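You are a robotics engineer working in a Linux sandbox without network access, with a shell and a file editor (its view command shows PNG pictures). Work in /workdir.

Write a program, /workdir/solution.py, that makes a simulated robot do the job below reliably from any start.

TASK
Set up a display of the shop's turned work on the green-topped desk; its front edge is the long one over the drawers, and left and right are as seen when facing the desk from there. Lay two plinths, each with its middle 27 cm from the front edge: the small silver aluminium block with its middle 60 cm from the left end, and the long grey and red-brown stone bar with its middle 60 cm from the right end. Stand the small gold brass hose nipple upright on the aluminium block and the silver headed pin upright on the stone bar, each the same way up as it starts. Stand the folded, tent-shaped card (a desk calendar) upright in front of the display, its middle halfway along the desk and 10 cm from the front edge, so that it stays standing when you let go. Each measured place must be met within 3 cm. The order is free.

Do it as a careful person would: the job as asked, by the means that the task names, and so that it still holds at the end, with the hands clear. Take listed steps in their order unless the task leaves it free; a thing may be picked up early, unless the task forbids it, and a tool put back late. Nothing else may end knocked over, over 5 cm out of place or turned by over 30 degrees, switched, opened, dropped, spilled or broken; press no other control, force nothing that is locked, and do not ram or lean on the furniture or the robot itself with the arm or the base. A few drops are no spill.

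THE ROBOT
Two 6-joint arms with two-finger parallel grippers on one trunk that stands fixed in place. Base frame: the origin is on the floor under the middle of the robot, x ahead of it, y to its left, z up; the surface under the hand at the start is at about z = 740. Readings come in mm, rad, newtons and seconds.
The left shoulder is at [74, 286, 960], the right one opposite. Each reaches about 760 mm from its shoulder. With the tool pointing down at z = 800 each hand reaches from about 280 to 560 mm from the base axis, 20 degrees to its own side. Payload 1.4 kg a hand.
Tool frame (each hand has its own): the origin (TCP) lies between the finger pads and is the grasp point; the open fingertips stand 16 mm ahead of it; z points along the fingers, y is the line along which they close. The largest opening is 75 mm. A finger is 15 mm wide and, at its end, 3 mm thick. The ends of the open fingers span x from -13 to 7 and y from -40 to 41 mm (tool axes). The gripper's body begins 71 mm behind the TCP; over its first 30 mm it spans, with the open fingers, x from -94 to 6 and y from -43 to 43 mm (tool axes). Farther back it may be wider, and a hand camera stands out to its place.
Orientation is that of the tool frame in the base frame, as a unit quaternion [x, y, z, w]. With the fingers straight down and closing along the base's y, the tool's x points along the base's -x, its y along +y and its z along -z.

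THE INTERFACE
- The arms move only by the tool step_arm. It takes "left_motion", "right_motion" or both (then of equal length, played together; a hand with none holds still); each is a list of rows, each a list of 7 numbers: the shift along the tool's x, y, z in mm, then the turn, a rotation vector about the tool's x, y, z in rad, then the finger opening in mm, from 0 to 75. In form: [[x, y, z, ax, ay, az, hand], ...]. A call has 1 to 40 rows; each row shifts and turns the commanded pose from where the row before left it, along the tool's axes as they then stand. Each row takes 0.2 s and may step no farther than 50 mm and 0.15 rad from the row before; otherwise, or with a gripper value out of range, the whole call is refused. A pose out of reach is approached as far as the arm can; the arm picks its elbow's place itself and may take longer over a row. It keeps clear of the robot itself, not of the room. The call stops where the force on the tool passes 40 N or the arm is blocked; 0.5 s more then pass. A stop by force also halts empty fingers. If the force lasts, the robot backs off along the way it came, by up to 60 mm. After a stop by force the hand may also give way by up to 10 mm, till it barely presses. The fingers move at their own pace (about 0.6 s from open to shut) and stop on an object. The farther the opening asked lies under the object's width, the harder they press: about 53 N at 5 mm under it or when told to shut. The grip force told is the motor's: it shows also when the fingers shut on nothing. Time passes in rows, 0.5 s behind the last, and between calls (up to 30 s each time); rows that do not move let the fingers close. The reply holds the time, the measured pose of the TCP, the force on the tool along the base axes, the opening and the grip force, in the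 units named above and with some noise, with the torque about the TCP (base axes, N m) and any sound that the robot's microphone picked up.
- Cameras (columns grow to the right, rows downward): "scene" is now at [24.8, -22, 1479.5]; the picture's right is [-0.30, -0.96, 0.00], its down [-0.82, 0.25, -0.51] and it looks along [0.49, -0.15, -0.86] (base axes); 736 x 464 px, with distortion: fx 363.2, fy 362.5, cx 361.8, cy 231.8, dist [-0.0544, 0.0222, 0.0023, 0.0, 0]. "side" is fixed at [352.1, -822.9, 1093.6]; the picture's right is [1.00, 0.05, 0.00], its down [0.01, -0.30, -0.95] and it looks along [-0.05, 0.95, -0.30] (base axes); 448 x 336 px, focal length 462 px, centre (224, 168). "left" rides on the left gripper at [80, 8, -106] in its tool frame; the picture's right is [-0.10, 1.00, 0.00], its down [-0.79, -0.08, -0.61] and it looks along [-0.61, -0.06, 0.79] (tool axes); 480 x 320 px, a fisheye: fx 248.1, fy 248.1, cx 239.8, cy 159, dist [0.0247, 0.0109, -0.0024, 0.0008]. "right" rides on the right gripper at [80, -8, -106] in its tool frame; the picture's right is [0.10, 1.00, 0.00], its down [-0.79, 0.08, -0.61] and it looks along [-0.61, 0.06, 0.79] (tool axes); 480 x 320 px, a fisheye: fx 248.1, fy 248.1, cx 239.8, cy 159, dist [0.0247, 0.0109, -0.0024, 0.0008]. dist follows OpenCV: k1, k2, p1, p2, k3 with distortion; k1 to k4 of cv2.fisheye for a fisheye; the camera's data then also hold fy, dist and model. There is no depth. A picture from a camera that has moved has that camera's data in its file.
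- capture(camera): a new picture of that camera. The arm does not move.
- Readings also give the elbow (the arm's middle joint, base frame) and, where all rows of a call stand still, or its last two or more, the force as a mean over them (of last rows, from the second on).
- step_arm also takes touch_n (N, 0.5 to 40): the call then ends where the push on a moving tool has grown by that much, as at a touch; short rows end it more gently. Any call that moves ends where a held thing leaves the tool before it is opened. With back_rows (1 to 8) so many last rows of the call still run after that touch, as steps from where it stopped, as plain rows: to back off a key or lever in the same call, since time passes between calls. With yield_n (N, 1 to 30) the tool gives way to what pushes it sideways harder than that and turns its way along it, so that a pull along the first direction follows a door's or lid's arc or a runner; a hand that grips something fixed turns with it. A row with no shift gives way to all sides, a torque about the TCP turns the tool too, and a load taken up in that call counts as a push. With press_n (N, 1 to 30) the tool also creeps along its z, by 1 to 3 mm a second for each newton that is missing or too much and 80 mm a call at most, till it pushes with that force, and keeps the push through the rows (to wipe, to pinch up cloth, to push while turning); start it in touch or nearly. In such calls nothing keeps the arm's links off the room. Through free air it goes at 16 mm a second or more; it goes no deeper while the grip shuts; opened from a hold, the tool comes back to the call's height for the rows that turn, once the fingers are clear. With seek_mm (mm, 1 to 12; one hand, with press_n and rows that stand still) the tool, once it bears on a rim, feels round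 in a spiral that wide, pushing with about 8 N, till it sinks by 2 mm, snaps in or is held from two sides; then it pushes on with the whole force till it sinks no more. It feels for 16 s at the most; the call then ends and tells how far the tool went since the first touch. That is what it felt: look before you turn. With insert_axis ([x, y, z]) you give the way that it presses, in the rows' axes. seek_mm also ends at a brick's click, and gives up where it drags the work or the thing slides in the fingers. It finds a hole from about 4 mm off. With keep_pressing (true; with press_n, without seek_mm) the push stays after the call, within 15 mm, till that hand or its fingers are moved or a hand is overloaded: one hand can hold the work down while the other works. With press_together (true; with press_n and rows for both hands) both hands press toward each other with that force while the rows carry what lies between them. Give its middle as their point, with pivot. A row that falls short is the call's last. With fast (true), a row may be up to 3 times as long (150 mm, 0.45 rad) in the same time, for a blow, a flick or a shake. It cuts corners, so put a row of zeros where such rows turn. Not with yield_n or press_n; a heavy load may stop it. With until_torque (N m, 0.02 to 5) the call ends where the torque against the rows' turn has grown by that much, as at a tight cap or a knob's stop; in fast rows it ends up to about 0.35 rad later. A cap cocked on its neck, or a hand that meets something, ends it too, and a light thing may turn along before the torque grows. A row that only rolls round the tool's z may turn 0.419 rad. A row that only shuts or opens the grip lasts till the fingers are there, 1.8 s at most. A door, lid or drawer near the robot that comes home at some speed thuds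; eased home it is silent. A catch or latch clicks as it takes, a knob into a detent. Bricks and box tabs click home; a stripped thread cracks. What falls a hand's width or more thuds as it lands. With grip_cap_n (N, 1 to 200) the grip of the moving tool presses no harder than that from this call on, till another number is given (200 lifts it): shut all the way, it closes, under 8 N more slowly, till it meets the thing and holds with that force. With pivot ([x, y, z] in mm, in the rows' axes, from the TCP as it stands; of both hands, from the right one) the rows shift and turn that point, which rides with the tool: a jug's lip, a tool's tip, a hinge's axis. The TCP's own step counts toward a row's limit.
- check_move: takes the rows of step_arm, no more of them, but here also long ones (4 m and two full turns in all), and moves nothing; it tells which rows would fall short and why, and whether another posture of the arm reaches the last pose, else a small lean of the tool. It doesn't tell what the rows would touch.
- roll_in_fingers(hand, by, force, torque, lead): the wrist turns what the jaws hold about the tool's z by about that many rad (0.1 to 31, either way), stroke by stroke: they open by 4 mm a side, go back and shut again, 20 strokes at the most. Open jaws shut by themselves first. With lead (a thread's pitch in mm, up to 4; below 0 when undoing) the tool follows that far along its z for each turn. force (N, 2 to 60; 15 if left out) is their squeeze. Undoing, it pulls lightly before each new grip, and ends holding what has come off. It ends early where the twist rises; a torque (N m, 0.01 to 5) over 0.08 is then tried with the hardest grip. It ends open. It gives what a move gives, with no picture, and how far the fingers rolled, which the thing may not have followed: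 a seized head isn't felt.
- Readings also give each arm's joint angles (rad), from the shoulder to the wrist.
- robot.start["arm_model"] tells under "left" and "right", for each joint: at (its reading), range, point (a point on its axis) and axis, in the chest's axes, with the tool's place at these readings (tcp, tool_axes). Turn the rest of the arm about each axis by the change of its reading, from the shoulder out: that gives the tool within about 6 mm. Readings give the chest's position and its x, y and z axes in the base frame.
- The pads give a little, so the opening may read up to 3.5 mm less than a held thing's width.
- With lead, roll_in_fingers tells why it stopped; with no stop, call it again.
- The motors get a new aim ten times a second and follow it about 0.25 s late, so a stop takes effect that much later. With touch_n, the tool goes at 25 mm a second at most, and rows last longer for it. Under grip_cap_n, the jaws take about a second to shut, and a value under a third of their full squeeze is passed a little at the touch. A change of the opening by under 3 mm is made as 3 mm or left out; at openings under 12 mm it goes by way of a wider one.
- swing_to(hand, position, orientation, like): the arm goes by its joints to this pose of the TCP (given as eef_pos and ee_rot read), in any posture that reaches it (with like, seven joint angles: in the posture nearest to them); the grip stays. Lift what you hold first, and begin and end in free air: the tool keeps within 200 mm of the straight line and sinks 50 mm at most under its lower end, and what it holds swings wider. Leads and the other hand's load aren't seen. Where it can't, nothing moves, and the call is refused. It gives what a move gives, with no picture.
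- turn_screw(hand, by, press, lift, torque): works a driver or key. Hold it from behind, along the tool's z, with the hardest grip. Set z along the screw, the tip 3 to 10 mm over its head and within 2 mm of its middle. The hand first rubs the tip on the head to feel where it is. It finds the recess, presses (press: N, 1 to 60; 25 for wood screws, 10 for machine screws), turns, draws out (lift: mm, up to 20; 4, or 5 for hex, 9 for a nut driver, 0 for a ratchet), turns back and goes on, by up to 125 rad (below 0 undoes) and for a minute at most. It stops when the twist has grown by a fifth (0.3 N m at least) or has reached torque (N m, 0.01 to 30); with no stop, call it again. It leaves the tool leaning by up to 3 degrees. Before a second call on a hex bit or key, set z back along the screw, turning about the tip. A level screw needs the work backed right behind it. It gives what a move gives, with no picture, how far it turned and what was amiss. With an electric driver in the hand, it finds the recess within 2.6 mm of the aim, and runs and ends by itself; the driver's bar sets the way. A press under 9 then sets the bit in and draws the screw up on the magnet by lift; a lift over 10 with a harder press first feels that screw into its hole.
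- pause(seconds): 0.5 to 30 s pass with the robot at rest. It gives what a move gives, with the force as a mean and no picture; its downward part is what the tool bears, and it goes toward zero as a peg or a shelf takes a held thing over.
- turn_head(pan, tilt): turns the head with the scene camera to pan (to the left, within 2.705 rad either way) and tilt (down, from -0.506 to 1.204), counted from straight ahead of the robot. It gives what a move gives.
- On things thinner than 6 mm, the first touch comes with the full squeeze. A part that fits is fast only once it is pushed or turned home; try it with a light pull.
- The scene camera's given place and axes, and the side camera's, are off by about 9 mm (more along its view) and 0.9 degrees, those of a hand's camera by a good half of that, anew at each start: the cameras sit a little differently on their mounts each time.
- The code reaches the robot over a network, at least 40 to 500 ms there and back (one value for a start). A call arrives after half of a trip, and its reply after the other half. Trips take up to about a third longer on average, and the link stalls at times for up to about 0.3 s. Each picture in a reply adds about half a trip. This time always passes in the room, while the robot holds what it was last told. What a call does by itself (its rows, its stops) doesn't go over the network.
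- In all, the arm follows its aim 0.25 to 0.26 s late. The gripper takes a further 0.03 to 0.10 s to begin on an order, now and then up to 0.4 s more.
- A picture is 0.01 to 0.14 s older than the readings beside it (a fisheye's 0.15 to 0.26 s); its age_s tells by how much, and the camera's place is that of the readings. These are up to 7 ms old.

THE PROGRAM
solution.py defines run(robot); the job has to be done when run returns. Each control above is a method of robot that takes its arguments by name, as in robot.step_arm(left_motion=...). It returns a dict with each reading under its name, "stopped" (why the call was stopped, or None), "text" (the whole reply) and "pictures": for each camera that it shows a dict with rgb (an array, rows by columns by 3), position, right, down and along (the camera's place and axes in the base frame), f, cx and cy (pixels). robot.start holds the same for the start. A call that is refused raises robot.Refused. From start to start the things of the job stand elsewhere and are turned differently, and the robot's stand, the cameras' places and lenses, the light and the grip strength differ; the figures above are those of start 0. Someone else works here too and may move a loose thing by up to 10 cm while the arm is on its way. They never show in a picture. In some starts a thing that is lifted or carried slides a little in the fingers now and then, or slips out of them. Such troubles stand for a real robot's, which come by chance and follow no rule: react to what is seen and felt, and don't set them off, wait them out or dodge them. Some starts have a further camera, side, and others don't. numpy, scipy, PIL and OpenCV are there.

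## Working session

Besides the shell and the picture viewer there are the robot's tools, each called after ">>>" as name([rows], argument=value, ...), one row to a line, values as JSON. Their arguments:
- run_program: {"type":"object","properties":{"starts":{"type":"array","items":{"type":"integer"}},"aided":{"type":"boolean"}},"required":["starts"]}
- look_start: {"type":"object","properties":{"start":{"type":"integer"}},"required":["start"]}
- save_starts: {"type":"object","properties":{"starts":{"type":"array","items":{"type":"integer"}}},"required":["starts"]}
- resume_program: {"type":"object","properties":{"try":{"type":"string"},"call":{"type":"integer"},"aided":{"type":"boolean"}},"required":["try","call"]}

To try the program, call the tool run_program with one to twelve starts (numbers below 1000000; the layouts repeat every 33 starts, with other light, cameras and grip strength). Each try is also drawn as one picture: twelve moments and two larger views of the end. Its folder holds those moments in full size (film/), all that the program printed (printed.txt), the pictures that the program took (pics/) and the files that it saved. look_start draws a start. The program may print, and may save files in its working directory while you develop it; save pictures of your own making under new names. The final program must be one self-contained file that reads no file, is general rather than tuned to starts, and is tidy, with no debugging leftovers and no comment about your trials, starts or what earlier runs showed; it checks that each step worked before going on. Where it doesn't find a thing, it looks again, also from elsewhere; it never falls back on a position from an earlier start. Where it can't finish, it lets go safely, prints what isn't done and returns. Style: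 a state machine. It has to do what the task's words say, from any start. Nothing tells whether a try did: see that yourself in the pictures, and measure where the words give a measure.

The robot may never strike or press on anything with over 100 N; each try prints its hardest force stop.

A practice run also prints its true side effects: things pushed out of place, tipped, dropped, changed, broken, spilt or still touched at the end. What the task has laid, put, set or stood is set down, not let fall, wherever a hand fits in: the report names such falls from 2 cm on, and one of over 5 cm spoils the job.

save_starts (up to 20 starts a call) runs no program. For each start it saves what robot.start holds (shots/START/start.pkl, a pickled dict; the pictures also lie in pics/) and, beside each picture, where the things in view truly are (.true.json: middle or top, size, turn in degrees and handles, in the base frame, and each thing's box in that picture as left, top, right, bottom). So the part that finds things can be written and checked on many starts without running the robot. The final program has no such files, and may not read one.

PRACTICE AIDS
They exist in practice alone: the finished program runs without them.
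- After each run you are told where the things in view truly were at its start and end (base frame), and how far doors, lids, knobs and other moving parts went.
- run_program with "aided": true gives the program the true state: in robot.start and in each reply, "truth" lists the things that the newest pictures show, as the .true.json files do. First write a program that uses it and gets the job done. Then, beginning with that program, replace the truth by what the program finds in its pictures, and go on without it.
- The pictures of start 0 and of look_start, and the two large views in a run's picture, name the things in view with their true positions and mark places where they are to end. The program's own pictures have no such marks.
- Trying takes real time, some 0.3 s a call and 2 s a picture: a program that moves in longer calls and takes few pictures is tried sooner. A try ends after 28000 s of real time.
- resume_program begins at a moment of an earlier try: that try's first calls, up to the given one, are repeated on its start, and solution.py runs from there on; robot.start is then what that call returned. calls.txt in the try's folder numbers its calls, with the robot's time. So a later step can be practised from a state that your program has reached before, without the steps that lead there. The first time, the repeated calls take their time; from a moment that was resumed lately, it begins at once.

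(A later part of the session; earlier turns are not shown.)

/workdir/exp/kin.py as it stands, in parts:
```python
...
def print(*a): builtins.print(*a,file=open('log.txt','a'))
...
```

>>> run_program(starts=[330,331,334,337,338,339,340,341,342,350,353,356])

```text
start 330: the program ran to its end; ended at 412 s after 203 calls; force stops 0; side effects: none; picture: runs/019_start330/film.png
truly, at the start (base frame, mm): aluminium block middle [343.0, -46.0, 750.0], turned 51.0 degrees; order desk top top [630.0, -50.0, 740.0], turned -90.0 degrees; oil stone middle [339.0, -253.0, 754.0], turned 90.0 degrees; hose nipple middle [541.0, -12.0, 755.0], turned 141.0 degrees; headed pin middle [470.0, -321.0, 760.0], turned 93.0 degrees; desk calendar middle [362.0, 91.0, 805.0], turned 90.0 degrees; mug middle [408.0, -550.0, 787.0], turned -50.0 degrees; order desk first drawer middle [481.0, 175.0, 623.0], slid to 0.0 (shut 0.0, open 335.0); order desk second drawer middle [481.0, -275.0, 623.0], slid to 0.0 (shut 0.0, open 335.0)
truly, at the end (base frame, mm): aluminium block middle [571.0, 51.0, 750.0], turned -60.0 degrees; order desk top top [630.0, -50.0, 740.0], turned -90.0 degrees; oil stone middle [573.0, -150.0, 754.0], turned 91.0 degrees; hose nipple middle [573.0, 49.0, 775.0], turned 137.0 degrees; headed pin middle [569.0, -149.0, 788.0], turned 78.0 degrees; desk calendar middle [403.0, -51.0, 805.0], turned 89.0 degrees; mug middle [408.0, -550.0, 787.0], turned -50.0 degrees; hole punch lever middle [450.0, 448.0, 798.0], turned to -0.0 degrees (shut 0.0, open 16.0)
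truly, parts that move: order desk first drawer slides from 0 (shut) to 335 (open) mm: 0 at the start, 0 to 0 on the way, 0 at the end; order desk second drawer slides from 0 (shut) to 335 (open) mm: 0 at the start, 0 to 0 on the way, 0 at the end; hole punch lever turns from 0 (shut) to 16 (open) degrees: -0 at the start, -0 to -0 on the way, -0 at the end; desk phone zero key slides from 0 (shut) to 2 (open) mm: -0 at the start, -0 to -0 on the way, -0 at the end; desk phone nine key slides from 0 (shut) to 2 (open) mm: -0 at the start, -0 to -0 on the way, -0 at the end
GRASP: the fingers are 0 mm apart on the aluminium block
The display is set up.

start 331: the program ran to its end; ended at 413 s after 199 calls; force stops 0; side effects: none; picture: runs/019_start331/film.png
truly, at the start (base frame, mm): aluminium block middle [350.0, 20.0, 750.0], turned -7.0 degrees; order desk top top [530.0, 0.0, 740.0], turned -90.0 degrees; oil stone middle [348.0, -82.0, 754.0], turned 90.0 degrees; hose nipple middle [594.0, -45.0, 755.0], turned 175.0 degrees; headed pin middle [503.0, -391.0, 760.0], turned -15.0 degrees; desk calendar middle [338.0, 341.0, 805.0], turned 90.0 degrees; order desk second drawer middle [381.0, -225.0, 623.0], slid to 0.0 (shut 0.0, open 335.0); mug middle [447.0, -500.0, 787.0], turned -50.0 degrees; pencil middle [703.0, -144.0, 829.0], turned -29.0 degrees; pen middle [706.0, -175.0, 815.0], turned 29.0 degrees; pen middle [729.0, -188.0, 815.0], turned 91.0 degrees; order desk first drawer middle [381.0, 225.0, 623.0], slid to 0.0 (shut 0.0, open 335.0); marker pen middle [733.0, -143.0, 811.0], turned 17.0 degrees; handset middle [677.0, -416.0, 806.0], turned -103.0 degrees; pen pot middle [731.0, -160.0, 789.0], turned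 -90.0 degrees; pencil middle [758.0, -175.0, 829.0], turned 150.0 degrees
truly, at the end (base frame, mm): aluminium block middle [468.0, 98.0, 750.0], turned -89.0 degrees; order desk top top [530.0, 0.0, 740.0], turned -90.0 degrees; oil stone middle [471.0, -99.0, 754.0], turned 90.0 degrees; hose nipple middle [475.0, 101.0, 775.0], turned -177.0 degrees; headed pin middle [468.0, -100.0, 788.0], turned 0.0 degrees; desk calendar middle [302.0, 1.0, 805.0], turned 90.0 degrees; hole punch lever middle [350.0, 498.0, 798.0], turned to -0.0 degrees (shut 0.0, open 16.0); hole punch middle [360.0, 500.0, 759.0], turned -78.0 degrees; mug middle [447.0, -500.0, 787.0], turned -50.0 degrees
truly, parts that move: order desk second drawer slides from 0 (shut) to 335 (open) mm: 0 at the start, 0 to 0 on the way, 0 at the end; order desk first drawer slides from 0 (shut) to 335 (open) mm: 0 at the start, 0 to 0 on the way, 0 at the end; hole punch lever turns from 0 (shut) to 16 (open) degrees: -0 at the start, -0 to -0 on the way, -0 at the end; desk phone zero key slides from 0 (shut) to 2 (open) mm: -0 at the start, -0 to -0 on the way, -0 at the end; desk phone nine key slides from 0 (shut) to 2 (open) mm: -0 at the start, -0 to -0 on the way, -0 at the end
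APPROACH: the stone bar is not where it was
CARRY: the left arm stopped: stopped in row 3 (left hand): the held thing left the tool; the commanded pose is now the measured one
The display is set up.

start 334: the program ran to its end; ended at 509 s after 241 calls; force stops 0; side effects: none; picture: runs/019_start334/film.png
truly, at the start (base frame, mm): aluminium block middle [344.0, 28.0, 750.0], turned -155.0 degrees; order desk top top [630.0, 0.0, 740.0], turned -90.0 degrees; oil stone middle [348.0, -89.0, 754.0], turned 90.0 degrees; hose nipple middle [334.0, 108.0, 755.0], turned -12.0 degrees; headed pin middle [385.0, -180.0, 760.0], turned -12.0 degrees; desk calendar middle [443.0, 200.0, 805.0], turned 90.0 degrees; mug middle [403.0, -500.0, 787.0], turned -50.0 degrees; order desk second drawer middle [481.0, -225.0, 623.0], slid to 0.0 (shut 0.0, open 335.0)
truly, at the end (base frame, mm): aluminium block middle [574.0, 103.0, 750.0], turned -136.0 degrees; order desk top top [630.0, 0.0, 740.0], turned -90.0 degrees; oil stone middle [572.0, -98.0, 754.0], turned 75.0 degrees; hose nipple middle [572.0, 101.0, 775.0], turned -33.0 degrees; headed pin middle [572.0, -99.0, 788.0], turned -42.0 degrees; desk calendar middle [404.0, 2.0, 805.0], turned 91.0 degrees; mug middle [403.0, -500.0, 787.0], turned -50.0 degrees; hole punch lever middle [450.0, 498.0, 798.0], turned to -0.0 degrees (shut 0.0, open 16.0)
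truly, parts that move: order desk second drawer slides from 0 (shut) to 335 (open) mm: 0 at the start, 0 to 0 on the way, 0 at the end; hole punch lever turns from 0 (shut) to 16 (open) degrees: -0 at the start, -0 to -0 on the way, -0 at the end; order desk first drawer slides from 0 (shut) to 335 (open) mm: 0 at the start, 0 to 0 on the way, 0 at the end
CARRY: the left arm stopped: stopped in row 7 (left hand): the held thing left the tool; the commanded pose is now the measured one
APPROACH: the fingers did not get round the stone bar
CARRY: the left arm stopped: stopped in row 10 (left hand): the held thing left the tool; the commanded pose is now the measured one
The display is set up.

start 337: the program ran to its end; ended at 411 s after 219 calls; force stops 0; side effects: none; picture: runs/019_start337/film.png
truly, at the start (base frame, mm): aluminium block middle [286.0, -133.0, 750.0], turned 64.0 degrees; order desk top top [530.0, 0.0, 740.0], turned -90.0 degrees; oil stone middle [291.0, -313.0, 754.0], turned 90.0 degrees; hose nipple middle [460.0, -190.0, 755.0], turned 149.0 degrees; headed pin middle [411.0, -360.0, 760.0], turned 38.0 degrees; desk calendar middle [345.0, 210.0, 805.0], turned 90.0 degrees; order desk second drawer middle [381.0, -225.0, 623.0], slid to 0.0 (shut 0.0, open 335.0); mug middle [360.0, -632.0, 787.0], turned -50.0 degrees; order desk first drawer middle [381.0, 225.0, 623.0], slid to 0.0 (shut 0.0, open 335.0); handset middle [677.0, -416.0, 806.0], turned -103.0 degrees
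truly, at the end (base frame, mm): aluminium block middle [471.0, 99.0, 750.0], turned 90.0 degrees; order desk top top [530.0, 0.0, 740.0], turned -90.0 degrees; oil stone middle [472.0, -100.0, 754.0], turned 90.0 degrees; hose nipple middle [472.0, 101.0, 775.0], turned 152.0 degrees; headed pin middle [471.0, -99.0, 788.0], turned 32.0 degrees; desk calendar middle [302.0, 6.0, 805.0], turned 89.0 degrees; hole punch lever middle [350.0, 498.0, 798.0], turned to -0.0 degrees (shut 0.0, open 16.0); mug middle [360.0, -632.0, 787.0], turned -50.0 degrees; hole punch middle [360.0, 500.0, 759.0], turned -78.0 degrees
truly, parts that move: order desk second drawer slides from 0 (shut) to 335 (open) mm: 0 at the start, 0 to 0 on the way, 0 at the end; order desk first drawer slides from 0 (shut) to 335 (open) mm: 0 at the start, 0 to 0 on the way, 0 at the end; hole punch lever turns from 0 (shut) to 16 (open) degrees: -0 at the start, -0 to -0 on the way, -0 at the end; desk phone zero key slides from 0 (shut) to 2 (open) mm: -0 at the start, -0 to -0 on the way, -0 at the end; desk phone nine key slides from 0 (shut) to 2 (open) mm: -0 at the start, -0 to -0 on the way, -0 at the end
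CARRY: the left arm stopped: stopped in row 9 (left hand): the held thing left the tool; the commanded pose is now the measured one
CARRY: the left arm stopped: stopped in row 5 (left hand): the held thing left the tool; the commanded pose is now the measured one
The display is set up.

start 338: the program ran to its end; ended at 331 s after 195 calls; force stops 0; side effects: none; picture: runs/019_start338/film.png
truly, at the start (base frame, mm): aluminium block middle [267.0, 20.0, 750.0], turned 111.0 degrees; order desk top top [530.0, 0.0, 740.0], turned -90.0 degrees; oil stone middle [283.0, -165.0, 754.0], turned 90.0 degrees; hose nipple middle [336.0, -121.0, 755.0], turned 115.0 degrees; headed pin middle [544.0, -324.0, 760.0], turned -48.0 degrees; desk calendar middle [412.0, 256.0, 805.0], turned 90.0 degrees; order desk second drawer middle [381.0, -225.0, 623.0], slid to 0.0 (shut 0.0, open 335.0); pencil middle [703.0, -144.0, 829.0], turned -29.0 degrees; pen middle [706.0, -175.0, 815.0], turned 29.0 degrees; order desk first drawer middle [381.0, 225.0, 623.0], slid to 0.0 (shut 0.0, open 335.0); pen middle [729.0, -188.0, 815.0], turned 91.0 degrees; ring binder middle [680.0, 264.0, 899.0], turned -90.0 degrees; marker pen middle [733.0, -143.0, 811.0], turned 17.0 degrees; pen pot middle [731.0, -160.0, 789.0], turned -90.0 degrees; pencil middle [758.0, -175.0, 829.0], turned 150.0 degrees; pen middle [755.0, -146.0, 815.0], turned -152.0 degrees
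truly, at the end (base frame, mm): aluminium block middle [474.0, 99.0, 750.0], turned 90.0 degrees; order desk top top [530.0, 0.0, 740.0], turned -90.0 degrees; oil stone middle [471.0, -99.0, 754.0], turned 90.0 degrees; hose nipple middle [468.0, 101.0, 775.0], turned 105.0 degrees; headed pin middle [470.0, -95.0, 788.0], turned -48.0 degrees; desk calendar middle [303.0, 0.0, 805.0], turned 90.0 degrees; hole punch lever middle [350.0, 498.0, 798.0], turned to -0.0 degrees (shut 0.0, open 16.0); mug middle [360.0, -601.0, 787.0], turned -50.0 degrees; hole punch middle [360.0, 500.0, 759.0], turned -78.0 degrees
truly, parts that move: order desk second drawer slides from 0 (shut) to 335 (open) mm: 0 at the start, 0 to 0 on the way, 0 at the end; order desk first drawer slides from 0 (shut) to 335 (open) mm: 0 at the start, 0 to 0 on the way, 0 at the end; hole punch lever turns from 0 (shut) to 16 (open) degrees: -0 at the start, -0 to -0 on the way, -0 at the end; desk phone zero key slides from 0 (shut) to 2 (open) mm: -0 at the start, -0 to -0 on the way, -0 at the end; desk phone nine key slides from 0 (shut) to 2 (open) mm: -0 at the start, -0 to -0 on the way, -0 at the end
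APPROACH: the stone bar is not where it was
The display is set up.

start 339: the program ran to its end; ended at 330 s after 190 calls; force stops 0; side effects: none; picture: runs/019_start339/film.png
truly, at the start (base frame, mm): aluminium block middle [363.0, -32.0, 750.0], turned 80.0 degrees; order desk top top [530.0, 0.0, 740.0], turned -90.0 degrees; oil stone middle [359.0, -150.0, 754.0], turned 90.0 degrees; hose nipple middle [577.0, 89.0, 755.0], turned 21.0 degrees; headed pin middle [575.0, -282.0, 760.0], turned -136.0 degrees; desk calendar middle [390.0, 225.0, 805.0], turned 90.0 degrees; order desk second drawer middle [381.0, -225.0, 623.0], slid to 0.0 (shut 0.0, open 335.0); order desk first drawer middle [381.0, 225.0, 623.0], slid to 0.0 (shut 0.0, open 335.0); ring binder middle [680.0, 264.0, 899.0], turned -90.0 degrees; mug middle [456.0, -500.0, 787.0], turned -50.0 degrees; hole punch lever middle [350.0, 498.0, 798.0], turned to -0.0 degrees (shut 0.0, open 16.0); ring binder middle [680.0, 344.0, 899.0], turned -90.0 degrees; pencil middle [703.0, -144.0, 829.0], turned -29.0 degrees; pen middle [706.0, -175.0, 815.0], turned 29.0 degrees; hole punch middle [360.0, 500.0, 759.0], turned -78.0 degrees; pen middle [729.0, -188.0, 815.0], turned 91.0 degrees
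truly, at the end (base frame, mm): aluminium block middle [475.0, 100.0, 750.0], turned 91.0 degrees; order desk top top [530.0, 0.0, 740.0], turned -90.0 degrees; oil stone middle [472.0, -98.0, 754.0], turned 90.0 degrees; hose nipple middle [480.0, 98.0, 775.0], turned 30.0 degrees; headed pin middle [470.0, -99.0, 788.0], turned -136.0 degrees; desk calendar middle [303.0, -1.0, 805.0], turned 90.0 degrees; hole punch lever middle [350.0, 498.0, 798.0], turned to -0.0 degrees (shut 0.0, open 16.0); hole punch middle [360.0, 500.0, 759.0], turned -78.0 degrees; mug middle [456.0, -500.0, 787.0], turned -50.0 degrees
truly, parts that move: order desk second drawer slides from 0 (shut) to 335 (open) mm: 0 at the start, 0 to 0 on the way, 0 at the end; order desk first drawer slides from 0 (shut) to 335 (open) mm: 0 at the start, 0 to 0 on the way, 0 at the end; hole punch lever turns from 0 (shut) to 16 (open) degrees: -0 at the start, -0 to -0 on the way, -0 at the end; desk phone zero key slides from 0 (shut) to 2 (open) mm: -0 at the start, -0 to -0 on the way, -0 at the end
APPROACH: the stone bar is not where it was
The display is set up.

start 340: the program ran to its end; ended at 313 s after 172 calls; force stops 0; side effects: none; picture: runs/019_start340/film.png
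truly, at the start (base frame, mm): aluminium block middle [303.0, -75.0, 750.0], turned 0.0 degrees; order desk top top [580.0, 0.0, 740.0], turned -90.0 degrees; oil stone middle [315.0, -216.0, 754.0], turned 90.0 degrees; hose nipple middle [452.0, -229.0, 755.0], turned -25.0 degrees; headed pin middle [548.0, -290.0, 760.0], turned -46.0 degrees; desk calendar middle [306.0, 123.0, 805.0], turned 90.0 degrees; order desk second drawer middle [431.0, -225.0, 623.0], slid to 0.0 (shut 0.0, open 335.0); mug middle [410.0, -625.0, 787.0], turned -50.0 degrees; order desk first drawer middle [431.0, 225.0, 623.0], slid to 0.0 (shut 0.0, open 335.0); desk phone zero key middle [671.0, -506.0, 778.0], slid to -0.0 (shut 0.0, open 2.0); handset middle [727.0, -416.0, 806.0], turned -103.0 degrees
truly, at the end (base frame, mm): aluminium block middle [520.0, 100.0, 750.0], turned 75.0 degrees; order desk top top [580.0, 0.0, 740.0], turned -90.0 degrees; oil stone middle [522.0, -101.0, 754.0], turned 90.0 degrees; hose nipple middle [519.0, 100.0, 775.0], turned -18.0 degrees; headed pin middle [521.0, -100.0, 788.0], turned -47.0 degrees; desk calendar middle [355.0, -1.0, 805.0], turned 90.0 degrees; hole punch lever middle [400.0, 498.0, 798.0], turned to -0.0 degrees (shut 0.0, open 16.0); mug middle [410.0, -625.0, 787.0], turned -50.0 degrees; hole punch middle [410.0, 500.0, 759.0], turned -78.0 degrees
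truly, parts that move: order desk second drawer slides from 0 (shut) to 335 (open) mm: 0 at the start, 0 to 0 on the way, 0 at the end; order desk first drawer slides from 0 (shut) to 335 (open) mm: 0 at the start, 0 to 0 on the way, 0 at the end; desk phone zero key slides from 0 (shut) to 2 (open) mm: -0 at the start, -0 to -0 on the way, -0 at the end; hole punch lever turns from 0 (shut) to 16 (open) degrees: -0 at the start, -0 to -0 on the way, -0 at the end; desk phone nine key slides from 0 (shut) to 2 (open) mm: -0 at the start, -0 to -0 on the way, -0 at the end
The display is set up.

start 341: the program ran to its end; ended at 318 s after 184 calls; force stops 0; side effects: none; picture: runs/019_start341/film.png
truly, at the start (base frame, mm): aluminium block middle [339.0, 29.0, 750.0], turned 155.0 degrees; order desk top top [630.0, 0.0, 740.0], turned -90.0 degrees; oil stone middle [331.0, -148.0, 754.0], turned 90.0 degrees; hose nipple middle [440.0, -72.0, 755.0], turned 153.0 degrees; headed pin middle [392.0, -212.0, 760.0], turned 136.0 degrees; desk calendar middle [470.0, 231.0, 805.0], turned 90.0 degrees; order desk second drawer middle [481.0, -225.0, 623.0], slid to 0.0 (shut 0.0, open 335.0); mug middle [400.0, -500.0, 787.0], turned -50.0 degrees
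truly, at the end (base frame, mm): aluminium block middle [572.0, 98.0, 750.0], turned 105.0 degrees; order desk top top [630.0, 0.0, 740.0], turned -90.0 degrees; oil stone middle [571.0, -102.0, 754.0], turned 89.0 degrees; hose nipple middle [570.0, 100.0, 775.0], turned 149.0 degrees; headed pin middle [571.0, -99.0, 788.0], turned 107.0 degrees; desk calendar middle [401.0, 2.0, 805.0], turned 91.0 degrees; mug middle [400.0, -500.0, 787.0], turned -50.0 degrees; hole punch lever middle [450.0, 498.0, 798.0], turned to -0.0 degrees (shut 0.0, open 16.0)
truly, parts that move: order desk second drawer slides from 0 (shut) to 335 (open) mm: 0 at the start, 0 to 0 on the way, 0 at the end; hole punch lever turns from 0 (shut) to 16 (open) degrees: -0 at the start, -0 to -0 on the way, -0 at the end; order desk first drawer slides from 0 (shut) to 335 (open) mm: 0 at the start, 0 to 0 on the way, 0 at the end; desk phone zero key slides from 0 (shut) to 2 (open) mm: -0 at the start, -0 to -0 on the way, -0 at the end
The display is set up.

start 342: the program ran to its end; ended at 340 s after 180 calls; force stops 0; side effects: none; picture: runs/019_start342/film.png
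truly, at the start (base frame, mm): aluminium block middle [287.0, 31.0, 750.0], turned 57.0 degrees; order desk top top [530.0, 0.0, 740.0], turned -90.0 degrees; oil stone middle [276.0, -216.0, 754.0], turned 90.0 degrees; hose nipple middle [268.0, -77.0, 755.0], turned 40.0 degrees; headed pin middle [446.0, -260.0, 760.0], turned -51.0 degrees; desk calendar middle [344.0, 276.0, 805.0], turned 90.0 degrees; order desk first drawer middle [381.0, 225.0, 623.0], slid to 0.0 (shut 0.0, open 335.0); order desk second drawer middle [381.0, -225.0, 623.0], slid to 0.0 (shut 0.0, open 335.0); ring binder middle [680.0, 264.0, 899.0], turned -90.0 degrees; hole punch lever middle [350.0, 498.0, 798.0], turned to -0.0 degrees (shut 0.0, open 16.0); ring binder middle [680.0, 344.0, 899.0], turned -90.0 degrees; pencil middle [703.0, -144.0, 829.0], turned -29.0 degrees; hole punch middle [360.0, 500.0, 759.0], turned -78.0 degrees
truly, at the end (base frame, mm): aluminium block middle [474.0, 99.0, 750.0], turned 91.0 degrees; order desk top top [530.0, 0.0, 740.0], turned -90.0 degrees; oil stone middle [473.0, -98.0, 754.0], turned 90.0 degrees; hose nipple middle [470.0, 98.0, 775.0], turned 36.0 degrees; headed pin middle [470.0, -97.0, 788.0], turned -51.0 degrees; desk calendar middle [304.0, 2.0, 805.0], turned 90.0 degrees; hole punch lever middle [350.0, 498.0, 798.0], turned to -0.0 degrees (shut 0.0, open 16.0); mug middle [360.0, -572.0, 787.0], turned -50.0 degrees; hole punch middle [360.0, 500.0, 759.0], turned -78.0 degrees
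truly, parts that move: order desk first drawer slides from 0 (shut) to 335 (open) mm: 0 at the start, 0 to 0 on the way, 0 at the end; order desk second drawer slides from 0 (shut) to 335 (open) mm: 0 at the start, 0 to 0 on the way, 0 at the end; hole punch lever turns from 0 (shut) to 16 (open) degrees: -0 at the start, -0 to -0 on the way, -0 at the end; desk phone zero key slides from 0 (shut) to 2 (open) mm: -0 at the start, -0 to -0 on the way, -0 at the end; desk phone nine key slides from 0 (shut) to 2 (open) mm: -0 at the start, -0 to -0 on the way, -0 at the end
APPROACH: the aluminium block is not where it was
The display is set up.

start 350: the program ran to its end; ended at 335 s after 199 calls; force stops 0; side effects: none; picture: runs/019_start350/film.png
truly, at the start (base frame, mm): aluminium block middle [349.0, -52.0, 750.0], turned -157.0 degrees; order desk top top [580.0, 0.0, 740.0], turned -90.0 degrees; oil stone middle [325.0, -201.0, 754.0], turned 90.0 degrees; hose nipple middle [396.0, 22.0, 755.0], turned -35.0 degrees; headed pin middle [431.0, -239.0, 760.0], turned -166.0 degrees; desk calendar middle [296.0, 248.0, 805.0], turned 90.0 degrees; order desk first drawer middle [431.0, 225.0, 623.0], slid to 0.0 (shut 0.0, open 335.0); order desk second drawer middle [431.0, -225.0, 623.0], slid to 0.0 (shut 0.0, open 335.0); mug middle [410.0, -567.0, 787.0], turned -50.0 degrees; hole punch lever middle [400.0, 498.0, 798.0], turned to -0.0 degrees (shut 0.0, open 16.0); ring binder middle [730.0, 264.0, 899.0], turned -90.0 degrees
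truly, at the end (base frame, mm): aluminium block middle [524.0, 99.0, 750.0], turned -90.0 degrees; order desk top top [580.0, 0.0, 740.0], turned -90.0 degrees; oil stone middle [525.0, -101.0, 754.0], turned 90.0 degrees; hose nipple middle [522.0, 102.0, 775.0], turned -28.0 degrees; headed pin middle [527.0, -99.0, 788.0], turned -166.0 degrees; desk calendar middle [351.0, 2.0, 805.0], turned 90.0 degrees; hole punch lever middle [400.0, 498.0, 798.0], turned to -0.0 degrees (shut 0.0, open 16.0); mug middle [410.0, -567.0, 787.0], turned -50.0 degrees; hole punch middle [410.0, 500.0, 759.0], turned -78.0 degrees
truly, parts that move: order desk first drawer slides from 0 (shut) to 335 (open) mm: 0 at the start, 0 to 0 on the way, 0 at the end; order desk second drawer slides from 0 (shut) to 335 (open) mm: 0 at the start, 0 to 0 on the way, 0 at the end; hole punch lever turns from 0 (shut) to 16 (open) degrees: -0 at the start, -0 to -0 on the way, -0 at the end; desk phone zero key slides from 0 (shut) to 2 (open) mm: -0 at the start, -0 to -0 on the way, -0 at the end
APPROACH: the aluminium block is not where it was
The display is set up.

start 353: the program ran to its end; ended at 314 s after 172 calls; force stops 0; side effects: none; picture: runs/019_start353/film.png
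truly, at the start (base frame, mm): aluminium block middle [249.0, 128.0, 750.0], turned -68.0 degrees; order desk top top [530.0, 0.0, 740.0], turned -90.0 degrees; oil stone middle [230.0, -76.0, 754.0], turned 90.0 degrees; hose nipple middle [359.0, -40.0, 755.0], turned 177.0 degrees; headed pin middle [250.0, -187.0, 760.0], turned -5.0 degrees; desk calendar middle [279.0, 350.0, 805.0], turned 90.0 degrees; mug middle [307.0, -500.0, 787.0], turned -50.0 degrees; order desk second drawer middle [381.0, -225.0, 623.0], slid to 0.0 (shut 0.0, open 335.0); handset middle [677.0, -416.0, 806.0], turned -103.0 degrees; order desk first drawer middle [381.0, 225.0, 623.0], slid to 0.0 (shut 0.0, open 335.0); desk phone zero key middle [621.0, -506.0, 778.0], slid to -0.0 (shut 0.0, open 2.0); pen middle [706.0, -175.0, 815.0], turned 29.0 degrees; pencil middle [703.0, -144.0, 829.0], turned -29.0 degrees; desk phone nine key middle [636.0, -529.0, 784.0], slid to -0.0 (shut 0.0, open 2.0); pen middle [729.0, -188.0, 815.0], turned 91.0 degrees; hole punch lever middle [350.0, 498.0, 798.0], turned to -0.0 degrees (shut 0.0, open 16.0)
truly, at the end (base frame, mm): aluminium block middle [473.0, 100.0, 750.0], turned -90.0 degrees; order desk top top [530.0, 0.0, 740.0], turned -90.0 degrees; oil stone middle [472.0, -102.0, 754.0], turned 90.0 degrees; hose nipple middle [472.0, 101.0, 775.0], turned 179.0 degrees; headed pin middle [468.0, -103.0, 788.0], turned -4.0 degrees; desk calendar middle [305.0, 0.0, 805.0], turned 91.0 degrees; mug middle [307.0, -500.0, 787.0], turned -50.0 degrees; hole punch lever middle [350.0, 498.0, 798.0], turned to -0.0 degrees (shut 0.0, open 16.0); hole punch middle [360.0, 500.0, 759.0], turned -78.0 degrees
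truly, parts that move: order desk second drawer slides from 0 (shut) to 335 (open) mm: 0 at the start, 0 to 0 on the way, 0 at the end; order desk first drawer slides from 0 (shut) to 335 (open) mm: 0 at the start, 0 to 0 on the way, 0 at the end; desk phone zero key slides from 0 (shut) to 2 (open) mm: -0 at the start, -0 to -0 on the way, -0 at the end; desk phone nine key slides from 0 (shut) to 2 (open) mm: -0 at the start, -0 to -0 on the way, -0 at the end; hole punch lever turns from 0 (shut) to 16 (open) degrees: -0 at the start, -0 to -0 on the way, -0 at the end
The display is set up.

start 356: the program ran to its end; ended at 350 s after 195 calls; force stops 0; side effects: none; picture: runs/019_start356/film.png
truly, at the start (base frame, mm): aluminium block middle [345.0, 134.0, 750.0], turned -57.0 degrees; order desk top top [580.0, 50.0, 740.0], turned -90.0 degrees; oil stone middle [346.0, 12.0, 754.0], turned 90.0 degrees; hose nipple middle [404.0, 153.0, 755.0], turned -9.0 degrees; headed pin middle [443.0, -205.0, 760.0], turned -47.0 degrees; desk calendar middle [367.0, 355.0, 805.0], turned 90.0 degrees; mug middle [410.0, -385.0, 787.0], turned -50.0 degrees; order desk first drawer middle [431.0, 275.0, 623.0], slid to 0.0 (shut 0.0, open 335.0); order desk second drawer middle [431.0, -175.0, 623.0], slid to 0.0 (shut 0.0, open 335.0); hole punch lever middle [400.0, 548.0, 798.0], turned to -0.0 degrees (shut 0.0, open 16.0); hole punch middle [410.0, 550.0, 759.0], turned -78.0 degrees; ring binder middle [730.0, 314.0, 899.0], turned -90.0 degrees; ring binder middle [730.0, 394.0, 899.0], turned -90.0 degrees
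truly, at the end (base frame, mm): aluminium block middle [523.0, 152.0, 750.0], turned -89.0 degrees; order desk top top [580.0, 50.0, 740.0], turned -90.0 degrees; oil stone middle [520.0, -55.0, 754.0], turned 89.0 degrees; hose nipple middle [523.0, 151.0, 775.0], turned -2.0 degrees; headed pin middle [517.0, -60.0, 788.0], turned -47.0 degrees; desk calendar middle [352.0, 51.0, 805.0], turned 91.0 degrees; hole punch lever middle [400.0, 548.0, 798.0], turned to -0.0 degrees (shut 0.0, open 16.0); hole punch middle [410.0, 550.0, 759.0], turned -78.0 degrees; mug middle [410.0, -385.0, 787.0], turned -50.0 degrees
truly, parts that move: order desk first drawer slides from 0 (shut) to 335 (open) mm: 0 at the start, 0 to 0 on the way, 0 at the end; order desk second drawer slides from 0 (shut) to 335 (open) mm: 0 at the start, 0 to 0 on the way, 0 at the end; hole punch lever turns from 0 (shut) to 16 (open) degrees: -0 at the start, -0 to -0 on the way, -0 at the end; desk phone zero key slides from 0 (shut) to 2 (open) mm: -0 at the start, -0 to -0 on the way, -0 at the end; desk phone nine key slides from 0 (shut) to 2 (open) mm: -0 at the start, -0 to -0 on the way, -0 at the end
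APPROACH: the hose nipple is not where it was
The display is set up.
```

```bash
cd /workdir && python - <<'EOF'
import math
# start: desk middle, block, stone, calendar, nipple, pin (reported true end positions)
R={128:(580,50,533,157,518,-53,353,47,531,157,518,-52),161:(580,50,525,157,523,-49,355,49,522,161,522,-49),
2001:(530,50,473,148,471,-51,301,50,472,148,470,-52),3107:(580,50,522,150,520,-52,352,52,526,147,519,-50),
4550:(580,50,530,154,523,-48,353,48,530,156,522,-46),7777:(580,0,526,99,524,-102,350,1,527,100,521,-101),
12345:(580,-50,525,46,522,-149,355,-49,525,47,518,-149),24680:(580,50,528,153,520,-51,353,49,528,153,518,-51),
54321:(580,-50,521,52,523,-153,354,-50,519,50,520,-154),100003:(580,50,525,149,525,-48,354,47,523,150,524,-48),
314159:(630,-50,574,48,573,-150,403,-47,572,49,569,-146),777001:(580,-50,524,52,523,-148,354,-51,519,50,527,-146),
330:(630,-50,571,51,573,-150,403,-51,573,49,569,-149),331:(530,0,468,98,471,-99,302,1,475,101,468,-100),
334:(630,0,574,103,572,-98,404,2,572,101,572,-99),337:(530,0,471,99,472,-100,302,6,472,101,471,-99),
338:(530,0,474,99,471,-99,303,0,468,101,470,-95),339:(530,0,475,100,472,-98,303,-1,480,98,470,-99),
340:(580,0,520,100,522,-101,355,-1,519,100,521,-100),341:(630,0,572,98,571,-102,401,2,570,100,571,-99),
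342:(530,0,474,99,473,-98,304,2,470,98,470,-97),350:(580,0,524,99,525,-101,351,2,522,102,527,-99),
353:(530,0,473,100,472,-102,305,0,472,101,468,-103),356:(580,50,523,152,520,-55,352,51,523,151,517,-60)}
for name,d in (('words',0),('marks',-5)):
    print(name,max(max(math.dist(r[2:4],(r[0]-55+d,r[1]+100)),math.dist(r[4:6],(r[0]-55+d,r[1]-100)),math.dist(r[6:8],(r[0]-225+d,r[1]))) for r in R.values()))
print('part off its plinth middle',max(max(math.dist(r[2:4],r[8:10]),math.dist(r[4:6],r[10:12])) for r in R.values()),len(R),'tries',len({s%33 for s in R}),'layouts')
EOF
cat runs/01[89]*/printed.txt | sed 's/row [0-9]*/row N/; s/the [a-z ]* is not/X is not/' | sort | uniq -c; grep -l "left the tool" runs/01[89]*/printed.txt | wc -l; md5sum solution.py runs/019_start334/solution.py; grep -n "^import\|^from\|_log\|_LAY" solution.py
```

```text
words 10.63014581273465
marks 14.7648230602334
part off its plinth middle 7.615773105863909 24 tries 20 layouts
      8 APPROACH: X is not where it was
      1 APPROACH: the fingers did not get round the stone bar
      7 CARRY: the left arm stopped: stopped in row N (left hand): the held thing left the tool; the commanded pose is now the measured one
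      1 GRASP: the fingers are 0 mm apart on the aluminium block
     24 The display is set up.
4
5d77cd7b4d72b4aea61f8c7d0a95c0ce  solution.py
5d77cd7b4d72b4aea61f8c7d0a95c0ce  runs/019_start334/solution.py
9:import copy
10:import itertools
11:import math
12:from dataclasses import dataclass, replace
13:from enum import Enum, auto
14:from functools import cached_property
16:import cv2
17:import numpy as np
18:from scipy import ndimage
19:from scipy.optimize import least_squares
20:from scipy.spatial import ConvexHull
21:from scipy.spatial.transform import Rotation
```

View /workdir/runs/019_start334/film.png

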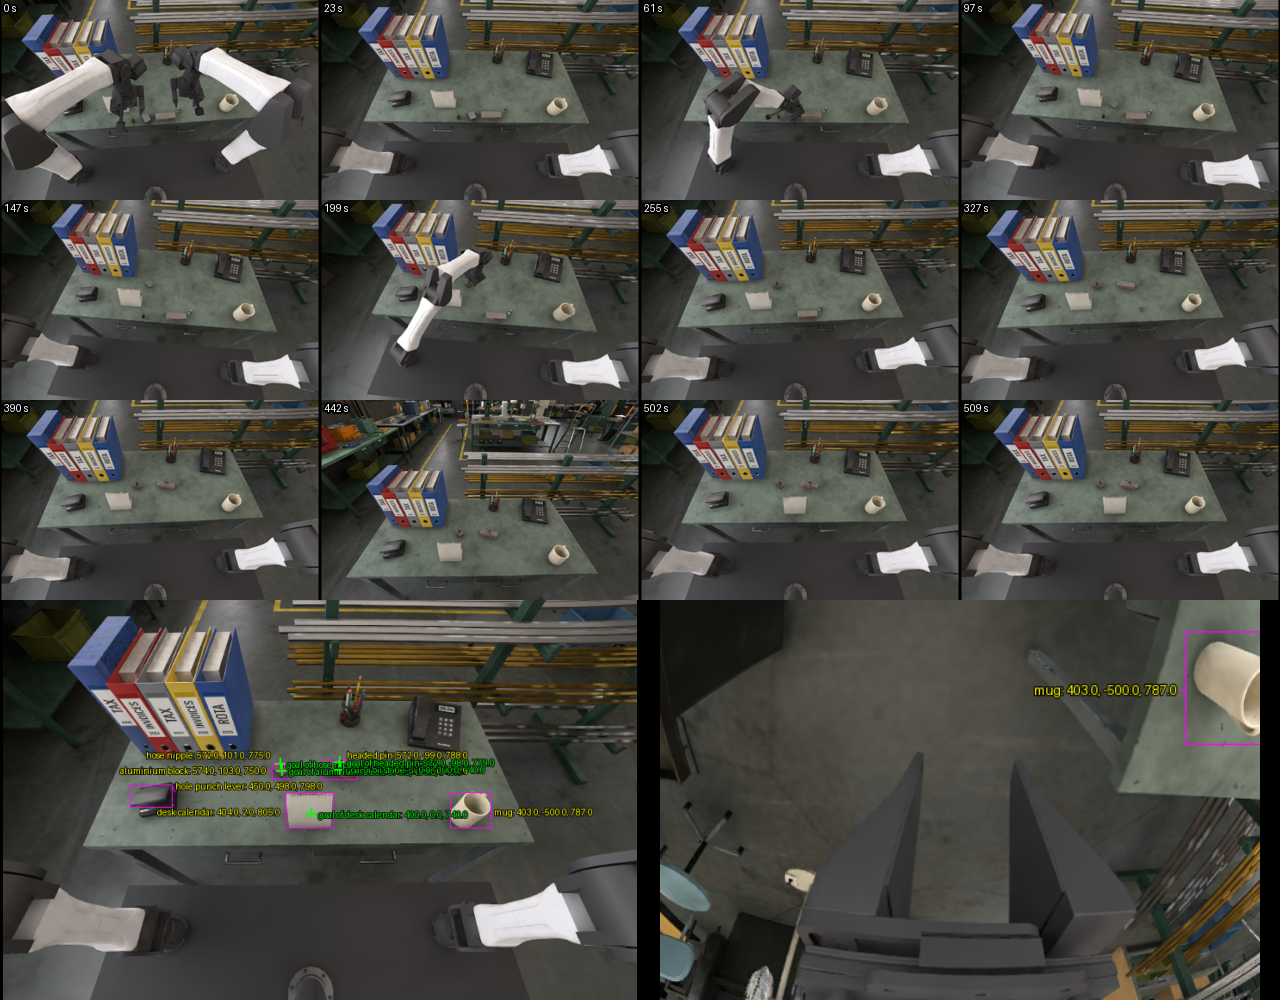

